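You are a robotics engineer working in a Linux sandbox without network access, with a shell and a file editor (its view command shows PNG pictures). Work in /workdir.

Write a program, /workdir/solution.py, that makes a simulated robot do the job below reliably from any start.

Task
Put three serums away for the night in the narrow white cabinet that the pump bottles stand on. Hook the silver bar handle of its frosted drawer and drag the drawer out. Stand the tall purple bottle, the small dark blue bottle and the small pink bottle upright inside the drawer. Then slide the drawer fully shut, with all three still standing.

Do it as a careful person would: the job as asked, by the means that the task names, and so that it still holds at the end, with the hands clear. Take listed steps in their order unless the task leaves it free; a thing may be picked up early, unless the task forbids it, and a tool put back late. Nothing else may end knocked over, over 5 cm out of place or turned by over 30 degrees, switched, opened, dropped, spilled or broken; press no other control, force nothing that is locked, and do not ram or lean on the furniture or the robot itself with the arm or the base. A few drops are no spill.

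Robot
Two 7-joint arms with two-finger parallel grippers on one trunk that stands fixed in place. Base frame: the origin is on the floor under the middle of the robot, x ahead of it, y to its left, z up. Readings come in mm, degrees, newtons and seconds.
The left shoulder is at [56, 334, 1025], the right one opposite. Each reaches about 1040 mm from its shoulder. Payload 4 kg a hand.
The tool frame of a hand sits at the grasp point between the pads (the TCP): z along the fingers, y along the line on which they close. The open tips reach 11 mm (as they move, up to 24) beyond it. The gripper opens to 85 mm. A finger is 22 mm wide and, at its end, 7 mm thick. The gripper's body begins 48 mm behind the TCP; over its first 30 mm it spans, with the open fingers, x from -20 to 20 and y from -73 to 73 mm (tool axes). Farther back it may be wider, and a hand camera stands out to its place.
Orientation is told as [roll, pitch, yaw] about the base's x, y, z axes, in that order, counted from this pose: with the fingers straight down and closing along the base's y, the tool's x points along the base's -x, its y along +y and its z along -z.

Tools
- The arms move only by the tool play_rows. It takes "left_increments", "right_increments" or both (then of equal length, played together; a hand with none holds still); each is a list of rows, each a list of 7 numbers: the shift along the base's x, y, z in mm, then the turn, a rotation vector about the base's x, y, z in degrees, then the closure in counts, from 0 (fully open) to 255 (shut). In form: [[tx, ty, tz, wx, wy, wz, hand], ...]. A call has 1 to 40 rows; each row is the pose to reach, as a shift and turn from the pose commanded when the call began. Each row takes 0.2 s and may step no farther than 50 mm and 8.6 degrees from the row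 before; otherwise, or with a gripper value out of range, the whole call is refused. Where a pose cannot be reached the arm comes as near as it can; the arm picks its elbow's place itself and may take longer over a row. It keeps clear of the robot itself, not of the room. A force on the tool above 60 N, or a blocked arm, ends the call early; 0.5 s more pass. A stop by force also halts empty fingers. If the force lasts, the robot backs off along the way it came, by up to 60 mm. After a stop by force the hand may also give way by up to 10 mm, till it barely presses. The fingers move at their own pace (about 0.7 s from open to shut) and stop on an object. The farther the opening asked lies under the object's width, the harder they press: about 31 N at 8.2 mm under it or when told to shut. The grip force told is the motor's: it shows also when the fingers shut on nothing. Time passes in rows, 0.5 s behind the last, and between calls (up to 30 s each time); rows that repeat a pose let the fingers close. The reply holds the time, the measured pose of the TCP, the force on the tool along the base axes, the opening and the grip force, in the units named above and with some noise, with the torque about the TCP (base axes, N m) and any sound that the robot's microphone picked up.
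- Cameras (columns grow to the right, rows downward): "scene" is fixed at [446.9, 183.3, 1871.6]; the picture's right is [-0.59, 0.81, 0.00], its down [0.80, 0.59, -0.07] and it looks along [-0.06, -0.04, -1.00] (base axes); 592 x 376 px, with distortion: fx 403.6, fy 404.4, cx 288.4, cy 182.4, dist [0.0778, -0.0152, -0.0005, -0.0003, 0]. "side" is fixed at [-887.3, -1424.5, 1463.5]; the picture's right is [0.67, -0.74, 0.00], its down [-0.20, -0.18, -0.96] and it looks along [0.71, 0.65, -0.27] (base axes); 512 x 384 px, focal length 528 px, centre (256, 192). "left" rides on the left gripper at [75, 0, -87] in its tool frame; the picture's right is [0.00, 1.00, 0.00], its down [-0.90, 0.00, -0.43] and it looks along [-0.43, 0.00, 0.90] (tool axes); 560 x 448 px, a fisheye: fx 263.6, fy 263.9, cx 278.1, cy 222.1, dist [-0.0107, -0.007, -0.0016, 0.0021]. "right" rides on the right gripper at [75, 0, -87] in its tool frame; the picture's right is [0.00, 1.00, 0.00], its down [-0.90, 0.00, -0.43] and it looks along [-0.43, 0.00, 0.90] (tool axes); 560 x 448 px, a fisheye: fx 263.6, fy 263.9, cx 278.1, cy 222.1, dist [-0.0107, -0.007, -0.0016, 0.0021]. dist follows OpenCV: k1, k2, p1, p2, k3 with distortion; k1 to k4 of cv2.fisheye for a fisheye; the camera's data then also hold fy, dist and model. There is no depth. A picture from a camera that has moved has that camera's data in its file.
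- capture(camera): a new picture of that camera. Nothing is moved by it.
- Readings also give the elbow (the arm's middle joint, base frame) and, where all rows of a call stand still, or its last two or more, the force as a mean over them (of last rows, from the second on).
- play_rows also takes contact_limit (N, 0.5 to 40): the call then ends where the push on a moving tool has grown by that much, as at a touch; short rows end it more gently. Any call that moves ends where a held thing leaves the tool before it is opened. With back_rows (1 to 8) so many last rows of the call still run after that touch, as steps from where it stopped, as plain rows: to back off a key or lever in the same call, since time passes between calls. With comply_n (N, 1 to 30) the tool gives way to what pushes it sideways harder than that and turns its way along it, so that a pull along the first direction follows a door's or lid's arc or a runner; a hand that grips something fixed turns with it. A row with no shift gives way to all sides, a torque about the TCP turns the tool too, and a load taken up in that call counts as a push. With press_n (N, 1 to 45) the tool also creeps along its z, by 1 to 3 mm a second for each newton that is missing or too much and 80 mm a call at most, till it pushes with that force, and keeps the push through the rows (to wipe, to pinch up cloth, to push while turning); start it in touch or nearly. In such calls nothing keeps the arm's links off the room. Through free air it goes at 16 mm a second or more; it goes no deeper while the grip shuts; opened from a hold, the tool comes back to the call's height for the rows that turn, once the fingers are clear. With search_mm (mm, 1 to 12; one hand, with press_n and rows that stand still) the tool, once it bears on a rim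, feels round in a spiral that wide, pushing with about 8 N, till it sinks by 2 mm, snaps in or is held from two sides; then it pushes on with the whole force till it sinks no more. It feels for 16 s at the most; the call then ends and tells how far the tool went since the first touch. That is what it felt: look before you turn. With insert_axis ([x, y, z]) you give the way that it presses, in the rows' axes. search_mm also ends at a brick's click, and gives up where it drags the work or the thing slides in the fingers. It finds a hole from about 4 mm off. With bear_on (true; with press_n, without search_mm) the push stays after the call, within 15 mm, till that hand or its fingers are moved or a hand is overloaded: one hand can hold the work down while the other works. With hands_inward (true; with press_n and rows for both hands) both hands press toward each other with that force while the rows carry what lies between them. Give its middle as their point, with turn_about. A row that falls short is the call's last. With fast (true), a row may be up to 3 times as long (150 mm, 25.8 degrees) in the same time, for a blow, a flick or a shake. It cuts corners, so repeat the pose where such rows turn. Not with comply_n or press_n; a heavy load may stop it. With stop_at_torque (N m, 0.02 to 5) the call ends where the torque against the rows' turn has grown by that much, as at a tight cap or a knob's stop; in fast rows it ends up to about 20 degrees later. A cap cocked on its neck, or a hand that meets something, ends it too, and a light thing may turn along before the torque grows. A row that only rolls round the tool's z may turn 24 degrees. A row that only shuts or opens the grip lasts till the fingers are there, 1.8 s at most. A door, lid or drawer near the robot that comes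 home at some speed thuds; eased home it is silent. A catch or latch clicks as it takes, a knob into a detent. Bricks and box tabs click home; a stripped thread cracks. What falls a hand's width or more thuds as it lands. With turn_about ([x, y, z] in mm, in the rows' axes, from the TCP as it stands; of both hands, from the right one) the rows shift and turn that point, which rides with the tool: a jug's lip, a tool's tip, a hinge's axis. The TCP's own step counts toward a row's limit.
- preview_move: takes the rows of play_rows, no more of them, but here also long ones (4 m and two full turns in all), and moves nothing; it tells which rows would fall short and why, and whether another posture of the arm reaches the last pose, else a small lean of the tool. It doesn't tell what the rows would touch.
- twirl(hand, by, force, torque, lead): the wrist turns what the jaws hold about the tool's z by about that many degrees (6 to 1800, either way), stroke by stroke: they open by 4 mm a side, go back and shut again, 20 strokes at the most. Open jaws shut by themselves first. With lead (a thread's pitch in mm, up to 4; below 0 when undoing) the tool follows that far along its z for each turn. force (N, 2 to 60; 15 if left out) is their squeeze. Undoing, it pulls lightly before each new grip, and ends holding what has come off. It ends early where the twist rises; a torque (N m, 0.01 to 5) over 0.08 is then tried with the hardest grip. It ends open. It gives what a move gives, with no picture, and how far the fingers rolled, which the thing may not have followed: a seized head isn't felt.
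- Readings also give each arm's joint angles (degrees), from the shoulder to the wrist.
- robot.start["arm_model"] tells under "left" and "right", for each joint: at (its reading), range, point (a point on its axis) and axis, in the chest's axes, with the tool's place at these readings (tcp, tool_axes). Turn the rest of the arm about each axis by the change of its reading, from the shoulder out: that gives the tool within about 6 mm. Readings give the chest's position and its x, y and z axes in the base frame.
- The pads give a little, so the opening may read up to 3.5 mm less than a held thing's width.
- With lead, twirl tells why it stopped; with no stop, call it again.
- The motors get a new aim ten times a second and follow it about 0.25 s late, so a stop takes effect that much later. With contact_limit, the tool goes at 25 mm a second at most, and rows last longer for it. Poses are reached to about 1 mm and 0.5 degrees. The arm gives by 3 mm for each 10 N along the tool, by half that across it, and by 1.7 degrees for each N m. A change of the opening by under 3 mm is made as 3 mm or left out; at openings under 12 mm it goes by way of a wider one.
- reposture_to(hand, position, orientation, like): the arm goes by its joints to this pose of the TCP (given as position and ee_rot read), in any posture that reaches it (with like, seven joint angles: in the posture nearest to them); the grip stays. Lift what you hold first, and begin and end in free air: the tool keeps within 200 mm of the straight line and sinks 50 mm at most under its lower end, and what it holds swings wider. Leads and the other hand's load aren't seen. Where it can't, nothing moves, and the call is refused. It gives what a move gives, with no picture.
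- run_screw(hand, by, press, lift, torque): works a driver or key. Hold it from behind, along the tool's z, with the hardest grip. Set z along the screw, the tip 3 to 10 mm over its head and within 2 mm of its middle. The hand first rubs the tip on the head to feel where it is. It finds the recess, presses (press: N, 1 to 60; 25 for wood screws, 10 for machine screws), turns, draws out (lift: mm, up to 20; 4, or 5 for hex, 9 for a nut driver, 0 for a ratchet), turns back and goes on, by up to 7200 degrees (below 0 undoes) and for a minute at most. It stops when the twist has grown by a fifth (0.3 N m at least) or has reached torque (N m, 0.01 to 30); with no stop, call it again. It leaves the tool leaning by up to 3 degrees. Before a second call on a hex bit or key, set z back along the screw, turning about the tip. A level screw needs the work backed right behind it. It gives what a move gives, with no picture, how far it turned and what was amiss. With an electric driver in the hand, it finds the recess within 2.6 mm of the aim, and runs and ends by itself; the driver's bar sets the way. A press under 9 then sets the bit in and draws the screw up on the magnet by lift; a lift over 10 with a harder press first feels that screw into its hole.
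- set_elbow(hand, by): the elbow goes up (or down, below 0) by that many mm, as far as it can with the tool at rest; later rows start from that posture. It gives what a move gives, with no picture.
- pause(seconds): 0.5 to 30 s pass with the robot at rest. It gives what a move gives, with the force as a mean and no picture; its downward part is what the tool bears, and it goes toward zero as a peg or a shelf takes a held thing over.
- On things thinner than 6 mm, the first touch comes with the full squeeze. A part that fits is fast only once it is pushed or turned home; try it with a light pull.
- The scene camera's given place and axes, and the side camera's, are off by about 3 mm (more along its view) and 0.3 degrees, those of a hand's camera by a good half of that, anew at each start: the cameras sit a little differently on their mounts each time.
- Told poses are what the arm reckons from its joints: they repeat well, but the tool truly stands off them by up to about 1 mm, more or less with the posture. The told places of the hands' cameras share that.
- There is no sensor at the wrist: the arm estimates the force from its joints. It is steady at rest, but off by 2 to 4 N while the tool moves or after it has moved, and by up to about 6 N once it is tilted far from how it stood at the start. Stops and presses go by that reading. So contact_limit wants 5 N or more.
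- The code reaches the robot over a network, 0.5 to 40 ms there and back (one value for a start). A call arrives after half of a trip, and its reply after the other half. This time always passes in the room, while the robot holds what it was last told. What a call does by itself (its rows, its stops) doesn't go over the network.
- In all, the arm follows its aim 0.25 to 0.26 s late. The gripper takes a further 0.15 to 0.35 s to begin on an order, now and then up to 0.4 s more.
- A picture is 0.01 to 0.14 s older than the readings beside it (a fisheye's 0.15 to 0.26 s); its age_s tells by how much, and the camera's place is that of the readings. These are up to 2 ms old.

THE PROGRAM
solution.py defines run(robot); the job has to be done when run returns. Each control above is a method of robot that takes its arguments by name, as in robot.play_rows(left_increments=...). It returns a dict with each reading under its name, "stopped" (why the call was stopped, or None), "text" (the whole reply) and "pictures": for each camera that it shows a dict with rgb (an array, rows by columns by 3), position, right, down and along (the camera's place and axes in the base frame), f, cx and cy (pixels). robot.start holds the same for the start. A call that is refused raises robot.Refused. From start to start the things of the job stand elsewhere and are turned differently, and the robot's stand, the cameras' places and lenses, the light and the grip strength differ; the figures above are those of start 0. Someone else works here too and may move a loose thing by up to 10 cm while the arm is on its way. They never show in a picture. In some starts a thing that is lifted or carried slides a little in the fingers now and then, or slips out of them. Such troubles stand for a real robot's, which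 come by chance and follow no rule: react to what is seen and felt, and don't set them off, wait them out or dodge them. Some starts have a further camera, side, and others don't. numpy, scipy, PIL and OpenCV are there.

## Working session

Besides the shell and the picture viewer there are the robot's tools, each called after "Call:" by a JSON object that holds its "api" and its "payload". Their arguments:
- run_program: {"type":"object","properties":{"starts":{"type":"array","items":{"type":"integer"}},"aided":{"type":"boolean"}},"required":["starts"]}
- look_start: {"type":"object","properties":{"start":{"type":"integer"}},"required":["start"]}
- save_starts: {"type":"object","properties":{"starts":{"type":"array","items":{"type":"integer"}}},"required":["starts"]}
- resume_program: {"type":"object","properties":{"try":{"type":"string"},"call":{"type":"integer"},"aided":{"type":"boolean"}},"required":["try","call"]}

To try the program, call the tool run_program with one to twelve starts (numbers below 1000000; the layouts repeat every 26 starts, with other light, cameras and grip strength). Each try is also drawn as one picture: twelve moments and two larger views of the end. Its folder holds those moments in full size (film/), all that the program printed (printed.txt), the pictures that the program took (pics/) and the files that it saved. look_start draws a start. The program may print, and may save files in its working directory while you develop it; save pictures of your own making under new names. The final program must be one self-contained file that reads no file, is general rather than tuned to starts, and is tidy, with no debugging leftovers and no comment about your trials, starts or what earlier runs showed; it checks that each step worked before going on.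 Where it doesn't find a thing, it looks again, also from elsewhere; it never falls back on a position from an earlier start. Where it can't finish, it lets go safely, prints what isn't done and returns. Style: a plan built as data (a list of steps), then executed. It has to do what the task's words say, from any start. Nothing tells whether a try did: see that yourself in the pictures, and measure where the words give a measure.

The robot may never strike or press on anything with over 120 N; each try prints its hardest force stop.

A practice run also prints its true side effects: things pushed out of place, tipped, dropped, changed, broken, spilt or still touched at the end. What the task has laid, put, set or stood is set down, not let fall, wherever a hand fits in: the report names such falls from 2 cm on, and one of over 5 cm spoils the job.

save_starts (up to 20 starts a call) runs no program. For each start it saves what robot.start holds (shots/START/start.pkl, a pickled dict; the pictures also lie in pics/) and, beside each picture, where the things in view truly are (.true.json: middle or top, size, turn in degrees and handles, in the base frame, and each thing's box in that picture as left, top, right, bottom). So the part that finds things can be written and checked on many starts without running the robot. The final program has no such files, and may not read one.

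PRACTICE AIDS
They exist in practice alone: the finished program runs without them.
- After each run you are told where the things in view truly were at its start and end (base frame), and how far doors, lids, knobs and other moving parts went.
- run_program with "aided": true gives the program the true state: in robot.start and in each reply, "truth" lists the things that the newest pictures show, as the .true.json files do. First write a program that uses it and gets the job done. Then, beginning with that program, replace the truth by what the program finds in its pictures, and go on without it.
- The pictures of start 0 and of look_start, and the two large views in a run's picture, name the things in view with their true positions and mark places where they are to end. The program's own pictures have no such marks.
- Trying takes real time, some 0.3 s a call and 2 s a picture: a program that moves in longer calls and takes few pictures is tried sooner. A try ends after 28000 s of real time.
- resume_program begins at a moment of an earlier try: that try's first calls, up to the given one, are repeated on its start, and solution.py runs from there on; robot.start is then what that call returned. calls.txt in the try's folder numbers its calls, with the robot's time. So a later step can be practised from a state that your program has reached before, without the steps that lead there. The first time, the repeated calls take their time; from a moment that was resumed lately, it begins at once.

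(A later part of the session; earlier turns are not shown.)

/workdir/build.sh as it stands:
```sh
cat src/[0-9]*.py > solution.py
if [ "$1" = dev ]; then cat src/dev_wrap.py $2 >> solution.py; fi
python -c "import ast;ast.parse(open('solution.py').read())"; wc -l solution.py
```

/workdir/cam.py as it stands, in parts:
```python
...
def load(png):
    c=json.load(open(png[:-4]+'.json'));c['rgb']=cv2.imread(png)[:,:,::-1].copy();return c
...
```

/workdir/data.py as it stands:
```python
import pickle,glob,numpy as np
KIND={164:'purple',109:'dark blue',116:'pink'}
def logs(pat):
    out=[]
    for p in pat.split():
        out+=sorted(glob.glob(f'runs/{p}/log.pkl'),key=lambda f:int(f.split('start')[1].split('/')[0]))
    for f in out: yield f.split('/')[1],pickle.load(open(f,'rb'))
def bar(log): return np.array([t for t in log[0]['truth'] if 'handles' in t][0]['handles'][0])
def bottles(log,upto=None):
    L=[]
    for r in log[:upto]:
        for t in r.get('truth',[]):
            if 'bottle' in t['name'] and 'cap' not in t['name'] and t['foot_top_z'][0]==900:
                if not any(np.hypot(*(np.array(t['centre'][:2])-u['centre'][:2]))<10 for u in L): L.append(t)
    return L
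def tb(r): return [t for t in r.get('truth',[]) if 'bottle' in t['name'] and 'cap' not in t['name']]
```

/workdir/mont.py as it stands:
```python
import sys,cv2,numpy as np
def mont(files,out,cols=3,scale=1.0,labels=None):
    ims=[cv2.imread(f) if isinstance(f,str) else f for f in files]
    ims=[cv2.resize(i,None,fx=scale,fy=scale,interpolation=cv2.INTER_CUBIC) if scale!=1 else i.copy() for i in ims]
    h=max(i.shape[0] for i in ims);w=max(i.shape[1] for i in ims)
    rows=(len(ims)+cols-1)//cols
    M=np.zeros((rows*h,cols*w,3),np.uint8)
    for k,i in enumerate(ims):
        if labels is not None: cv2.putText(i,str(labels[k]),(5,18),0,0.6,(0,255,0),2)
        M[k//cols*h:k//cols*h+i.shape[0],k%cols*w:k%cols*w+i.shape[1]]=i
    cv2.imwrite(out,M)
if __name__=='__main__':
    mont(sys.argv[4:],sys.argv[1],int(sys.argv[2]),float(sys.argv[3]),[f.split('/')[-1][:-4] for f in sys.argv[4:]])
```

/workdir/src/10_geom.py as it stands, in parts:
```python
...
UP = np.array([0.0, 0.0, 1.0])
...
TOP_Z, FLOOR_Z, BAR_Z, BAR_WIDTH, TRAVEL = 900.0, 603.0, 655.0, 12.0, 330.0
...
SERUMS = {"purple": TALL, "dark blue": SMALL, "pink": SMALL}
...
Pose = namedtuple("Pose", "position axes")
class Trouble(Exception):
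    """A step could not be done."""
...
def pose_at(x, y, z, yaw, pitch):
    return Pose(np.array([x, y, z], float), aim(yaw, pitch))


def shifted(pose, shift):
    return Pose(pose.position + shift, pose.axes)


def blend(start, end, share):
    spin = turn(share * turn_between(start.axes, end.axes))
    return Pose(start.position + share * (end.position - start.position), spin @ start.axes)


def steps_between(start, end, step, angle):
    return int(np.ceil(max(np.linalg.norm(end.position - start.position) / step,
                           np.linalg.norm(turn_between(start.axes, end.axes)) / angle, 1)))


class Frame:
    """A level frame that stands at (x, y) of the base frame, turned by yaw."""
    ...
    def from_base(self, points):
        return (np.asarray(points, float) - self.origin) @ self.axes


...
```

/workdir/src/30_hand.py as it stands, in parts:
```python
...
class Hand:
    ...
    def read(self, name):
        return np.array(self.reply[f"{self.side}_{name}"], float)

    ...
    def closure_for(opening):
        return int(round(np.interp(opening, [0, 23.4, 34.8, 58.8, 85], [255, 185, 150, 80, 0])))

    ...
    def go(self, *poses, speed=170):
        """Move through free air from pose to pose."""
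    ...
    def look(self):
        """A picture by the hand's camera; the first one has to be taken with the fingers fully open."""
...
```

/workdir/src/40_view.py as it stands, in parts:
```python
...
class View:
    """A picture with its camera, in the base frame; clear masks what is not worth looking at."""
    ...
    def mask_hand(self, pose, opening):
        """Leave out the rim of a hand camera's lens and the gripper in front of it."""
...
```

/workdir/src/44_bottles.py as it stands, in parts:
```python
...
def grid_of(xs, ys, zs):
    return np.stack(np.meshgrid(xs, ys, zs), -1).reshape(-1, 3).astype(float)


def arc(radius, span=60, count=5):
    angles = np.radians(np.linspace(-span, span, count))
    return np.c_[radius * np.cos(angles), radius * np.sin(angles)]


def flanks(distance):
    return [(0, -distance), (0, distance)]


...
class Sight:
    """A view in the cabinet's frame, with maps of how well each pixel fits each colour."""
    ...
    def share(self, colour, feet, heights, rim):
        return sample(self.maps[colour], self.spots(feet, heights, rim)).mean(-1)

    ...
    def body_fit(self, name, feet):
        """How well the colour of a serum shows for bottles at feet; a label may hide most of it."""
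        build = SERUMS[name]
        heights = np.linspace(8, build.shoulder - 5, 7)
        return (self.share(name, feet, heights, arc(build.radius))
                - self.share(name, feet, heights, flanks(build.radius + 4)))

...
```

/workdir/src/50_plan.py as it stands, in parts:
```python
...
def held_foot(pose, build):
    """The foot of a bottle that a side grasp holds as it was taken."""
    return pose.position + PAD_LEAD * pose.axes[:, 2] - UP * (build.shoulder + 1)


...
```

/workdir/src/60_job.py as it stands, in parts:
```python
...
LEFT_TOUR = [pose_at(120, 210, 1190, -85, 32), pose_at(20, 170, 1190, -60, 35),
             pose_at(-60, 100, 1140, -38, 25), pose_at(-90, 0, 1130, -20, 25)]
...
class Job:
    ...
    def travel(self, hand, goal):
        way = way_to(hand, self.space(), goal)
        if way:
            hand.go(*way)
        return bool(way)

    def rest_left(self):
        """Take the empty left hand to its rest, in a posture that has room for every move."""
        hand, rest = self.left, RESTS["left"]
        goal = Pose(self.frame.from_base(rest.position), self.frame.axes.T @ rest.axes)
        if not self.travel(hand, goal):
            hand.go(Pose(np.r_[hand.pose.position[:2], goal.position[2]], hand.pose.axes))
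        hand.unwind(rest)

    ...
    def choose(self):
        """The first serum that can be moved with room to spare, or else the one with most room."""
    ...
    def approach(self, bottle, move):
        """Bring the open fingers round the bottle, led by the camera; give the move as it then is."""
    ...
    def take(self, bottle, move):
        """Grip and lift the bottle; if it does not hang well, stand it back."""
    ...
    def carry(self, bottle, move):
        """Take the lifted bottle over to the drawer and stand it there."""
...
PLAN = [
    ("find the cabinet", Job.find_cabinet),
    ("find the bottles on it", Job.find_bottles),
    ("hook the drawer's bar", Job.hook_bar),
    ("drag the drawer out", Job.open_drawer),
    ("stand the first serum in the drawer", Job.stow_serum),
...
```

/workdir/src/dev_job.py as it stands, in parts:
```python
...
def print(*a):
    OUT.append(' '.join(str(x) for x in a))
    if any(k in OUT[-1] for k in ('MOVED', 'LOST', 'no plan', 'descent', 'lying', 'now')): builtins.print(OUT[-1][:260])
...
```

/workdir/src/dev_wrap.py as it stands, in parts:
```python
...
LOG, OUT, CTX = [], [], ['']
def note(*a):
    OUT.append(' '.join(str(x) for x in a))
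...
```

```bash
cd /workdir; for s in 9 14 25; do echo "=== $s"; grep -v "^sight_n\|stop set_down" runs/018_start$s/out.txt | cut -c1-150; done; echo; grep -h "^sag" runs/018_*/out.txt | awk '{print $2}' | tr '\n' ' '; echo; grep -h "^set_down" runs/018_*/out.txt | cut -c9-30| tr '\n' ' '; grep -H sound runs/018_*/out.txt
```

```text
=== 9
update_bottles 5 views 13 bottles unseen [] frame [759.9  31.7  45.2] [1.4s]
drag_to 319.3 w11.5 [0.0s]
choose purple [147.  63. 900.] gap 18 yaw -69 pitch 35 away [ 0.  0. 60.] place [103.4 -80.3 717.3] [0.8s]
find purple    [-4.4 -3.5  0. ] 1.36 [0.0s]
find purple    [-0.5 -0.7  0. ] 1.22 [0.0s]
find purple    [-0.4  1.2  0. ] 1.13 [0.0s]
approach purple True [142.   58.9 900. ] q[-21, 48, -50, 83, 74, 16, -41] [0.4s]
sag 1.0 [0.1s]
take purple True w35.2 [0.2s]
set_down [0.3 0.1 6.6] [0.0s]
carry purple True q[20, 60, -20, 81, 66, -14, -33] [0.1s]
find purple    [0.8 8.3 0. ] 0.93 [0.0s]
check_drawer q[15, 45, -14, 104, 47, -24, -18] [0.3s]
choose dark blue [129.   -5.2 900. ] gap 17 yaw -60 pitch 35 away [ 0.  0. 60.] place [168.6 -50.3 674.5] [1.2s]
find dark blue    [-1.   0.3  0. ] 1.57 [0.0s]
find dark blue    [-0.1 -0.5  0. ] 1.15 [0.0s]
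find dark blue    [-0.6  0.4  0. ] 1.21 [0.0s]
approach dark blue True [127.9  -5.5 900. ] q[2, 48, -24, 77, 87, 13, -74] [0.4s]
sag -0.5 [0.0s]
take dark blue True w29.5 [0.1s]
set_down [-0.8  0.1 60.1] [0.0s]
carry dark blue True q[17, 60, -36, 91, 136, 35, -121] [0.0s]
find dark blue    [-8.6  0.1  0. ] 0.06 [0.0s]
find purple    [0.9 1.2 0. ] 1.56 [0.0s]
find dark blue    [ 1.3 -7.6  0. ] 0.04 [0.0s]
=== 14
update_bottles 5 views 16 bottles unseen [] frame [755.8  33.   44.6] [1.6s]
drag_to 320.7 w11.7 [0.0s]
choose dark blue [ 39.  -6. 900.] gap 21 yaw -66 pitch 35 away [ 0.  0. 60.] place [113.4 -70.3 674.5] [2.8s]
find dark blue    [-0.  -2.6  0. ] 1.62 [0.0s]
find dark blue    [ 0.3 -0.4  0. ] 1.23 [0.0s]
find dark blue    [-0.5  0.4  0. ] 1.16 [0.0s]
approach dark blue True [ 39.2  -8.9 900. ] q[3, 45, -30, 87, 109, 16, -95] [0.4s]
sag -0.5 [0.0s]
take dark blue True w29.6 [0.1s]
set_down [-0.5 -0.3  0.7] [0.0s]
carry dark blue True q[19, 64, -18, 84, 56, -20, -20] [0.0s]
find dark blue    [-0.3  1.8  0. ] 1.35 [0.0s]
check_drawer q[14, 45, -15, 106, 46, -24, -16] [0.3s]
choose purple [122.5 -50.6 900. ] gap 19 yaw -14 pitch 20 away [ 0.  0. 60.] place [177.7 -39.8 715.9] [1.3s]
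find purple    [ 1.4 -1.4  0. ] 1.74 [0.0s]
find purple    [0.4 0.9 0. ] 1.37 [0.0s]
find purple    [-0.5 -0.   0. ] 1.50 [0.0s]
approach purple True [124.2 -51.2 900. ] q[23, 73, -52, 36, 120, 80, -94] [0.4s]
sag -0.5 [0.0s]
take purple True w35.5 [0.1s]
set_down [-0.6 -0.1 -0.2] [0.0s]
carry purple True q[11, 79, -55, 98, 160, 71, -123] [0.0s]
find dark blue    [3.8 2.6 0. ] 0.84 [0.0s]
find purple    [-1.1  0.   0. ] 1.98 [0.0s]
check_drawer q[-10, 61, -58, 104, 148, 18, -96] [0.3s]
choose pink [  36. -144.  900.] gap 13 yaw -69 pitch 35 away [ 0.  0. 60.] place [105.4 -17.3 674.5] [2.0s]
find pink    [-2.7 -1.4  0. ] 1.74 [0.0s]
find pink    [ 0.8 -0.8  0. ] 1.14 [0.0s]
find pink    [-1.2  0.7  0. ] 1.16 [0.0s]
approach pink True [  34.  -146.2  900. ] q[10, 63, -42, 52, 72, 26, -42] [0.4s]
sag 46.0 [0.0s]
set_down [-0.3  0.3 48.5] [0.0s]
take pink False w46.0 [0.2s]
choose pink [  33.7 -145.9  900. ] gap 13 yaw -70 pitch 35 away [ 0.  0. 60.] place [105.4 -17.3 674.5] [1.7s]
find pink    [-1.3  2.1  0. ] 1.68 [0.0s]
find pink    [ 1.1 -0.3  0. ] 1.17 [0.0s]
find pink    [-1.2  0.4  0. ] 1.16 [0.0s]
approach pink True [  33.4 -144.   900. ] q[13, 60, -32, 53, 61, 22, -39] [0.4s]
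sag -0.5 [0.0s]
take pink True w29.2 [0.1s]
set_down [-0.1 -0.   0.4] [0.0s]
carry pink True q[18, 60, -16, 96, 44, -27, -8] [0.0s]
find dark blue    [-0.   2.3  0. ] 0.91 [0.0s]
find pink    [-3.   1.4  0. ] 0.53 [0.0s]
find purple    [-1.4  1.2  0. ] 2.16 [0.0s]
find pink    [10.  -0.7  0. ] 0.72 [0.0s]
find pink    [-1.6  0.4  0. ] 0.65 [0.0s]
=== 25
update_bottles 5 views 14 bottles unseen [] frame [721.5  68.6  44.9] [1.5s]
drag_to 321.2 w11.5 [0.0s]
choose purple [147.  18. 900.] gap 10 yaw -8 pitch 35 away [  0.   0. 165.] place [103.4 -80.3 717.3] [1.2s]
find purple    [-4.5  1.   0. ] 1.53 [0.0s]
find purple    [ 1.  -0.5  0. ] 1.06 [0.0s]
find purple    [-1.3 -0.   0. ] 1.02 [0.0s]
approach purple True [143.4  18.5 900. ] q[20, 52, -22, 58, 76, 69, -96] [0.4s]
sag 1.0 [0.1s]
take purple True w35.5 [0.2s]
set_down [ 0.  -0.7  1.4] [0.0s]
carry purple True q[18, 56, -19, 93, 51, -21, -16] [0.1s]
find purple    [2.6 8.2 0. ] 0.96 [0.0s]
check_drawer q[3, 45, -28, 114, 32, -24, 6] [0.3s]
choose dark blue [ 70.3  32.8 900. ] gap 17 yaw -60 pitch 35 away [ 0.  0. 60.] place [168.6 -50.3 674.5] [1.3s]
find dark blue    [ 1.4 -0.2  0. ] 1.50 [0.0s]
find dark blue    [-0.1 -1.1  0. ] 1.20 [0.0s]
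find dark blue    [-0.1  0.6  0. ] 1.15 [0.0s]
approach dark blue True [ 71.6  31.6 900. ] q[27, 35, 19, 102, 41, -15, -47] [0.4s]
sag -0.5 [0.0s]
take dark blue True w29.6 [0.1s]
   stop carry dark blue stopped in row 6 (left hand): the held thing left the tool; the commanded pose is now the measured one
find dark blue    [-1.2  0.5  0. ] 0.00 [0.0s]
find dark blue    [0. 0. 0.] 0.00 [0.0s]
find dark blue    [-0.1  0.1  0. ] 0.01 [0.0s]
find dark blue    [-0.1 -0.4  0. ] 0.00 [0.0s]
find dark blue    [-4.   0.3  0. ] 0.05 [0.0s]
find None    [-2.1  9.4  0. ] 0.75 [0.0s]
update_bottles 5 views 14 bottles unseen ['dark blue'] frame [721.5  68.6  44.9] [1.8s]
look_again  [2.2s]
recover  [2.2s]
carry dark blue False q[41, 40, -23, 69, 82, 81, -104] [2.2s]
choose pink [  84. -117.  900.] gap 17 yaw -65 pitch 35 away [ 0.  0. 60.] place [168.6 -50.3 674.5] [1.3s]
find pink    [-3.7  0.4  0. ] 1.98 [0.0s]
find pink    [ 0.1 -1.1  0. ] 1.26 [0.0s]
find pink    [-0.4  1.2  0. ] 1.48 [0.0s]
approach pink True [  80.4 -117.7  900. ] q[5, 53, -32, 69, 80, 18, -61] [0.5s]
sag 1.0 [0.0s]
take pink True w28.8 [0.2s]
set_down [0.  0.3 0.8] [0.0s]
carry pink True q[13, 66, -39, 102, 150, 46, -130] [0.0s]
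find pink    [1.3 2.2 0. ] 2.02 [0.0s]
find purple    [ 1.1 -0.6  0. ] 1.68 [0.0s]
check_drawer q[-15, 60, -60, 114, 156, 23, -103] [0.3s]
choose NONE [0.0s]
update_bottles 5 views 14 bottles unseen ['dark blue'] frame [721.5  68.6  44.9] [1.7s]
look_again  [1.9s]
choose NONE [0.0s]

-0.5 -2.0 -2.0 -0.5 -2.0 -0.5 -0.5 -0.5 46.0 -0.5 4.0 1.0 -0.5 -0.5 -2.0 -2.0 -0.5 -2.0 -3.5 1.0 -0.5 1.0 1.0 -0.5 -2.0 -0.5 -2.0 -0.5 -2.0 -0.5 1.0 -0.5 -0.5 -0.5 1.0 -0.5 
 [ 0.  -0.2 -0.1] [0.0  [ 0.2 -0.1  0.2] [0.0  [ 0.1  0.1 -0.4] [0.0  [ 0.1 -0.4  0.2] [0.0  [ 0.4 -0.6  0.3] [0.0  [-0.2  0.2  1.3] [0.0  [-0.5 -0.3  0.7] [0.0  [-0.6 -0.1 -0.2] [0.0  [-0.3  0.3 48.5] [0.0  [-0.1 -0.   0.4] [0.0  [ 0.5 -0.3  4.3] [0.0  [-0.1 -0.7  1. ] [0.0  [-0.3  0.6  0.5] [0.0  [ 0.2 -0.  -0.5] [0.0  [-0.6 -0.3  1. ] [0.0  [-0.4  0.1  0.2] [0.0  [ 0.5 -0.4  4.5] [0.0  [ 0.  -0.6 -0.8] [0.0  [ 0.   0.  -0.8] [0.0  [ 0.  -0.7  1.4] [0.0  [0.  0.3 0.8] [0.0s]  [ 0.6 -0.1  0.7] [0.0  [-0.2  0.4  0.1] [0.0  [-0.2  0.  -0.5] [0.0  [-0.  -0.1 -0.2] [0.0  [ 0.6 -0.4 -0.3] [0.0  [ 0.4 -0.1  1.1] [0.0  [-0.6  0.2  0.5] [0.0  [ 0.3  0.1 -0.2] [0.0  [-0.6 -0.5 -0.6] [0.0  [-0.1  0.   1.1] [0.0  [ 0.5 -0.1  0.1] [0.0  [-0.3 -0.8  0.2] [0.0  [0.3 0.1 6.6] [0.0s]  [-0.8  0.1 60.1] [0.0 
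```

```bash
cd /workdir && python - <<'E'
import pickle
from mont import mont
ims=[];lab=[]
for s in (9,14,32,38):
    log=pickle.load(open(f'runs/018_start{s}/log.pkl','rb'))
    for r in [r for r in log if r['tag']=='check_drawer'][-3:]:
        ims.append(r['pictures']['left']['rgb'][100:340,160:420,::-1].copy());lab.append(s)
mont(ims,'tmp/m.png',6,1.25,lab)
E
```

```text
(no output)
```

View /workdir/tmp/m.png

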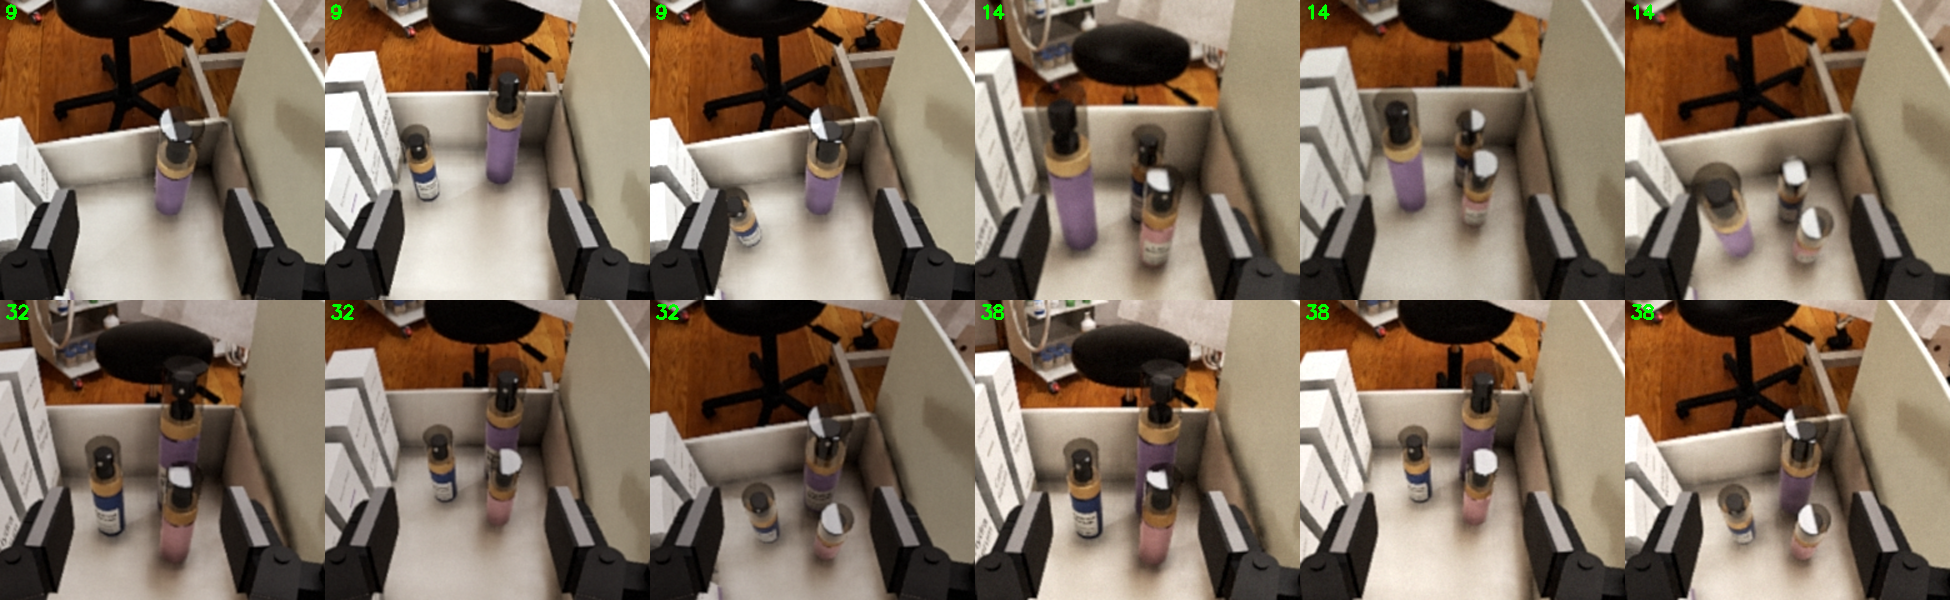

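```bash
cd /workdir && grep -n "stop" runs/018_start9/out.txt | cut -c1-160; tail -22 runs/018_start9/calls.txt | cut -c1-200; echo; sed -n 85,105p runs/018_start25/calls.txt | cut -c1-200
```

```text
12:   stop set_down stopped in row 21 (left hand): the force on the tool changed by as much as was asked; the commanded pose now l
13:   stop set_down stopped in row 3 (left hand): the force on the tool changed by as much as was asked; the commanded pose now li
27:   stop set_down stopped in row 8 (left hand): the force on the tool changed by as much as was asked; the commanded pose now li
28:   stop set_down stopped in row 3 (left hand): the force on the tool changed by as much as was asked; the commanded pose now li
83 145.6 s play_rows
84 146.6 s pause
85 146.6 s capture
86 148.1 s play_rows
87 151.8 s play_rows
88 155.5 s play_rows
89 157.7 s play_rows
90 158.8 s play_rows
91 160.3 s play_rows
92 162.8 s play_rows
93 164.1 s play_rows
94 164.2 s preview_move
95 164.2 s preview_move
96 166.3 s play_rows
97 167.3 s pause
98 167.3 s capture
99 167.5 s preview_move
100 169.2 s play_rows
101 170.2 s pause
102 170.2 s capture
103 171.8 s play_rows
104 174.2 s play_rows

85 142.9 s play_rows
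86 144.5 s play_rows
87 145.8 s play_rows
88 147.9 s play_rows
89 147.9 s preview_move
90 151.4 s play_rows
91 152.1 s reposture_to
92 153.8 s play_rows
93 154.8 s pause
94 154.8 s capture
95 154.9 s preview_move
96 156.8 s play_rows
97 157.8 s pause
98 157.8 s capture
99 157.8 s preview_move
100 159.7 s play_rows
101 160.7 s pause
102 160.7 s capture
103 160.8 s preview_move
104 163.8 s play_rows
105 164.8 s pause
```

```bash
cd /workdir && cat > off.py <<'E'
import os,time,pickle,glob
exec(''.join(open(f'src/{f}').read() for f in sorted(os.listdir('src')) if f[0].isdigit() and f<'60'))
import data
from data import bar,bottles,tb,KIND,logs; from mont import mont
np.set_printoptions(precision=2, suppress=True, linewidth=200)
def mk(r,cam=None):
    cam=cam or list(r['pictures'])[0];v=View(r['pictures'][cam])
    if cam in('left','right'):
        b=Pose(*r['base']);v.position+=b.axes@r['mount'];v.mask_hand(b,r['opening'])
    return v
def tagged(log,*tags): return [r for r in log if r['tag'].split(' ')[0] in tags or r['tag'] in tags]
def slide_of(r): return [t for t in r['truth'] if 'handles' in t][0]['now']
def stowed(rs,f):
    out={}
    for r in rs:
        for t in tb(r):
            if t['foot_top_z'][0]<700: out[KIND[round(t['size'][2])]]=f.from_base(np.r_[t['centre'][:2],603])
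    return out
def groups(log,tag):
    out=[];prev=None
    for r in log:
        if r['tag']==tag:
            if prev!=tag: out.append([])
            out[-1].append(r)
        prev=r['tag']
    return out
E
cat > t_chk.py <<'E'
from off import *
import sys
def collar(s,build,feet):
    r=build.radius
    c=s.share("gold", feet, [build.neck - 10, build.neck - 3], arc(r))
    spill=(s.share("gold", feet, [build.neck - 7], flanks(r + 4))+s.share("gold", feet, [build.shoulder - 3], arc(r, 30, 3))) / 2
    return np.maximum(c-spill,0)
for name,log in logs(sys.argv[1]):
    for g in groups(log,'check_drawer'):
        f=Frame(*g[0]['frame']);sl=slide_of(g[0])
        floor=grid_of(np.arange(62,225,2)-sl,np.arange(-112,113,2),[FLOOR_Z])
        S=[Sight(mk(r),f,floor[::3]) for r in g]
        st=stowed(g,f)
        for n in SERUMS:
            b=SERUMS[n]
            C=np.array([collar(s,b,floor) for s in S]);B=np.array([s.body_fit(n,floor) for s in S])
            F=np.sqrt(C.mean(0)*np.maximum(B.mean(0),0))
            k=F.argmax()
            if n in st:
                d=np.linalg.norm(floor-st[n],axis=1)
                print(name[4:],n[:4],len(g),'err',(floor[k]-st[n])[:2].round(),'F %.2f'%F[k],C[:,k],B[:,k],'far %.2f'%F[d>25].max())
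            else: print(name[4:],n[:4],'ABSENT %.2f'%F[k])
E
python t_chk.py '017* 018*' > tmp/chk.txt; grep -v ABS tmp/chk.txt | sort -t F -k2 | head -24; grep ABS tmp/chk.txt | sort -k4 | tail -5; grep -v ABS tmp/chk.txt | awk '{print $NF}' | sort | tail -3
```

```text
start14 dark 3 err [ 69. -12.] F 0.03 [0.75 0.   0.06] [0. 0. 0.] far 0.03
start14 dark 2 err [-1. -1.] F 0.11 [0.19 0.31] [0.07 0.03] far 0.02
start38 pink 3 err [ 1. -3.] F 0.13 [0.14 0.18 0.13] [0.07 0.1  0.18] far 0.07
start14 dark 3 err [-1. -1.] F 0.14 [0.21 0.25 0.32] [0.11 0.08 0.02] far 0.01
start12 pink 3 err [ 0. -1.] F 0.15 [0.23 0.21 0.18] [0.07 0.06 0.19] far 0.06
start32 purp 3 err [ 1. -4.] F 0.15 [0.41 0.35 0.3 ] [0.07 0.06 0.05] far 0.05
start32 pink 3 err [ 1. -3.] F 0.17 [0.25 0.24 0.19] [0.08 0.1  0.21] far 0.06
start6 purp 3 err [ 2. -1.] F 0.17 [0.44 0.37 0.36] [0.08 0.07 0.07] far 0.05
start6 pink 3 err [-0. -2.] F 0.19 [0.23 0.24 0.2 ] [0.14 0.14 0.21] far 0.07
start42 pink 3 err [ 0. -0.] F 0.19 [0.41 0.34 0.19] [0.12 0.01 0.21] far 0.08
start23 purp 3 err [ 1. -2.] F 0.19 [0.47 0.43 0.52] [0.08 0.06 0.1 ] far 0.06
start15 purp 3 err [-1.  1.] F 0.19 [0.62 0.66 0.64] [0.04 0.05 0.09] far 0.07
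start42 purp 3 err [ 4. -1.] F 0.20 [0.58 0.57 0.48] [0.04 0.07 0.1 ] far 0.05
start38 purp 3 err [ 2. -1.] F 0.20 [0.65 0.55 0.45] [0.08 0.07 0.08] far 0.07
start23 dark 3 err [ 0. -4.] F 0.21 [0.39 0.43 0.27] [0.2  0.14 0.03] far 0.03
start15 dark 2 err [-1. -1.] F 0.21 [0.55 0.39] [0.13 0.06] far 0.03
start12 purp 3 err [1. 0.] F 0.21 [0.63 0.51 0.47] [0.08 0.06 0.1 ] far 0.06
start15 pink 3 err [-2.  1.] F 0.22 [0.32 0.42 0.27] [0.12 0.1  0.22] far 0.08
start16 purp 3 err [-0.  2.] F 0.22 [0.68 0.67 0.53] [0.05 0.06 0.12] far 0.06
start14 pink 3 err [-2. -2.] F 0.23 [0.46 0.42 0.07] [0.15 0.14 0.21] far 0.09
start32 dark 2 err [ 0. -3.] F 0.23 [0.59 0.4 ] [0.15 0.05] far 0.03
start13 dark 2 err [-0. -2.] F 0.23 [0.67 0.41] [0.15 0.05] far 0.03
start32 purp 3 err [ 1. -4.] F 0.24 [0.33 0.3  0.41] [0.15 0.15 0.19] far 0.03
start16 pink 3 err [0. 3.] F 0.24 [0.38 0.38 0.3 ] [0.1  0.13 0.26] far 0.07
start42 pink ABSENT 0.07
start42 pink ABSENT 0.07
start9 pink ABSENT 0.07
start15 pink ABSENT 0.08
start14 pink ABSENT 0.12
0.09
0.09
0.09
```

```bash
cd /workdir && cat > src/ex_drop.py <<'E'

# ---- emulated drops, to gather pictures
def drawer_tour(self):
    hand = self.left
    CTX.append('drawer_tour')
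    hand.closure = 0
    for x, y, z, yaw, pitch in ((135, 120, 930, -90, 45), (90, 40, 930, -65, 40), (150, 30, 880, -100, 35), (135, 110, 860, -90, 28)):
        if self.travel(hand, pose_at(x - self.slide, y, z, yaw, pitch)): hand.look()
        else: note('tour pose not reached', x, y, z)
    CTX.pop()
def stow(self):
    hand = self.left
    if not hasattr(self, 'rng'): self.rng = np.random.default_rng(int(abs(self.robot.start['left_position'][0]) * 1000 + abs(self.robot.start['pictures']['scene']['position'][0]) * 77)); self.k = self.rng.integers(3); self.n = 0
    for _ in range(3):
        bottle, move = self.choose()
        if move is None: return
        move = self.approach(bottle, move)
        if move and self.take(bottle, move): break
        self.rest_left()
    else: return
    self.n += 1
    if self.n <= self.k:
        self.carry(bottle, move); drawer_tour(self); self.rest_left(); return
    way = [*move.carry, shifted(move.place, 60 * UP)]
    poses = []
    for a, b in zip(way, way[1:]):
        n = steps_between(a, b, 22, 5.5); poses += [blend(a, b, (i + 1) / n) for i in range(n)]
    i = self.rng.integers(0, len(poses) - 1)
    poses = poses[:i + 3][-40:]
    rows = hand.rows(poses); hand.closure = hand.closure_for(2 * bottle.build.radius + 6)
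    for row in rows['left_increments'][max(len(poses) - 3, 0):]: row[6] = hand.closure
    hand.reply = self.robot.play_rows(**rows)
    print('drop', bottle.name, (held_foot(hand.pose, bottle.build) + [self.slide, 0, 0]).round())
    self.held = None; self.bottles.remove(bottle)
    hand.go(Pose(np.r_[hand.pose.position[:2], max(hand.pose.position[2] + 40, 930)], hand.pose.axes), speed=80)
    drawer_tour(self)
    top = held_foot(poses[-1], bottle.build)[0] > -20
    if top:
        CTX.append('top_tour'); self.rest_left(); hand.look()
        for pose in LEFT_TOUR:
            if self.travel(hand, pose): hand.look()
            else: note('top pose not reached', pose.position)
        CTX.pop()
    raise Trouble('emulated')
PLAN[4:] = [('s', stow)] * 3
E
sh build.sh dev src/ex_drop.py
```

```text
1163 solution.py
```

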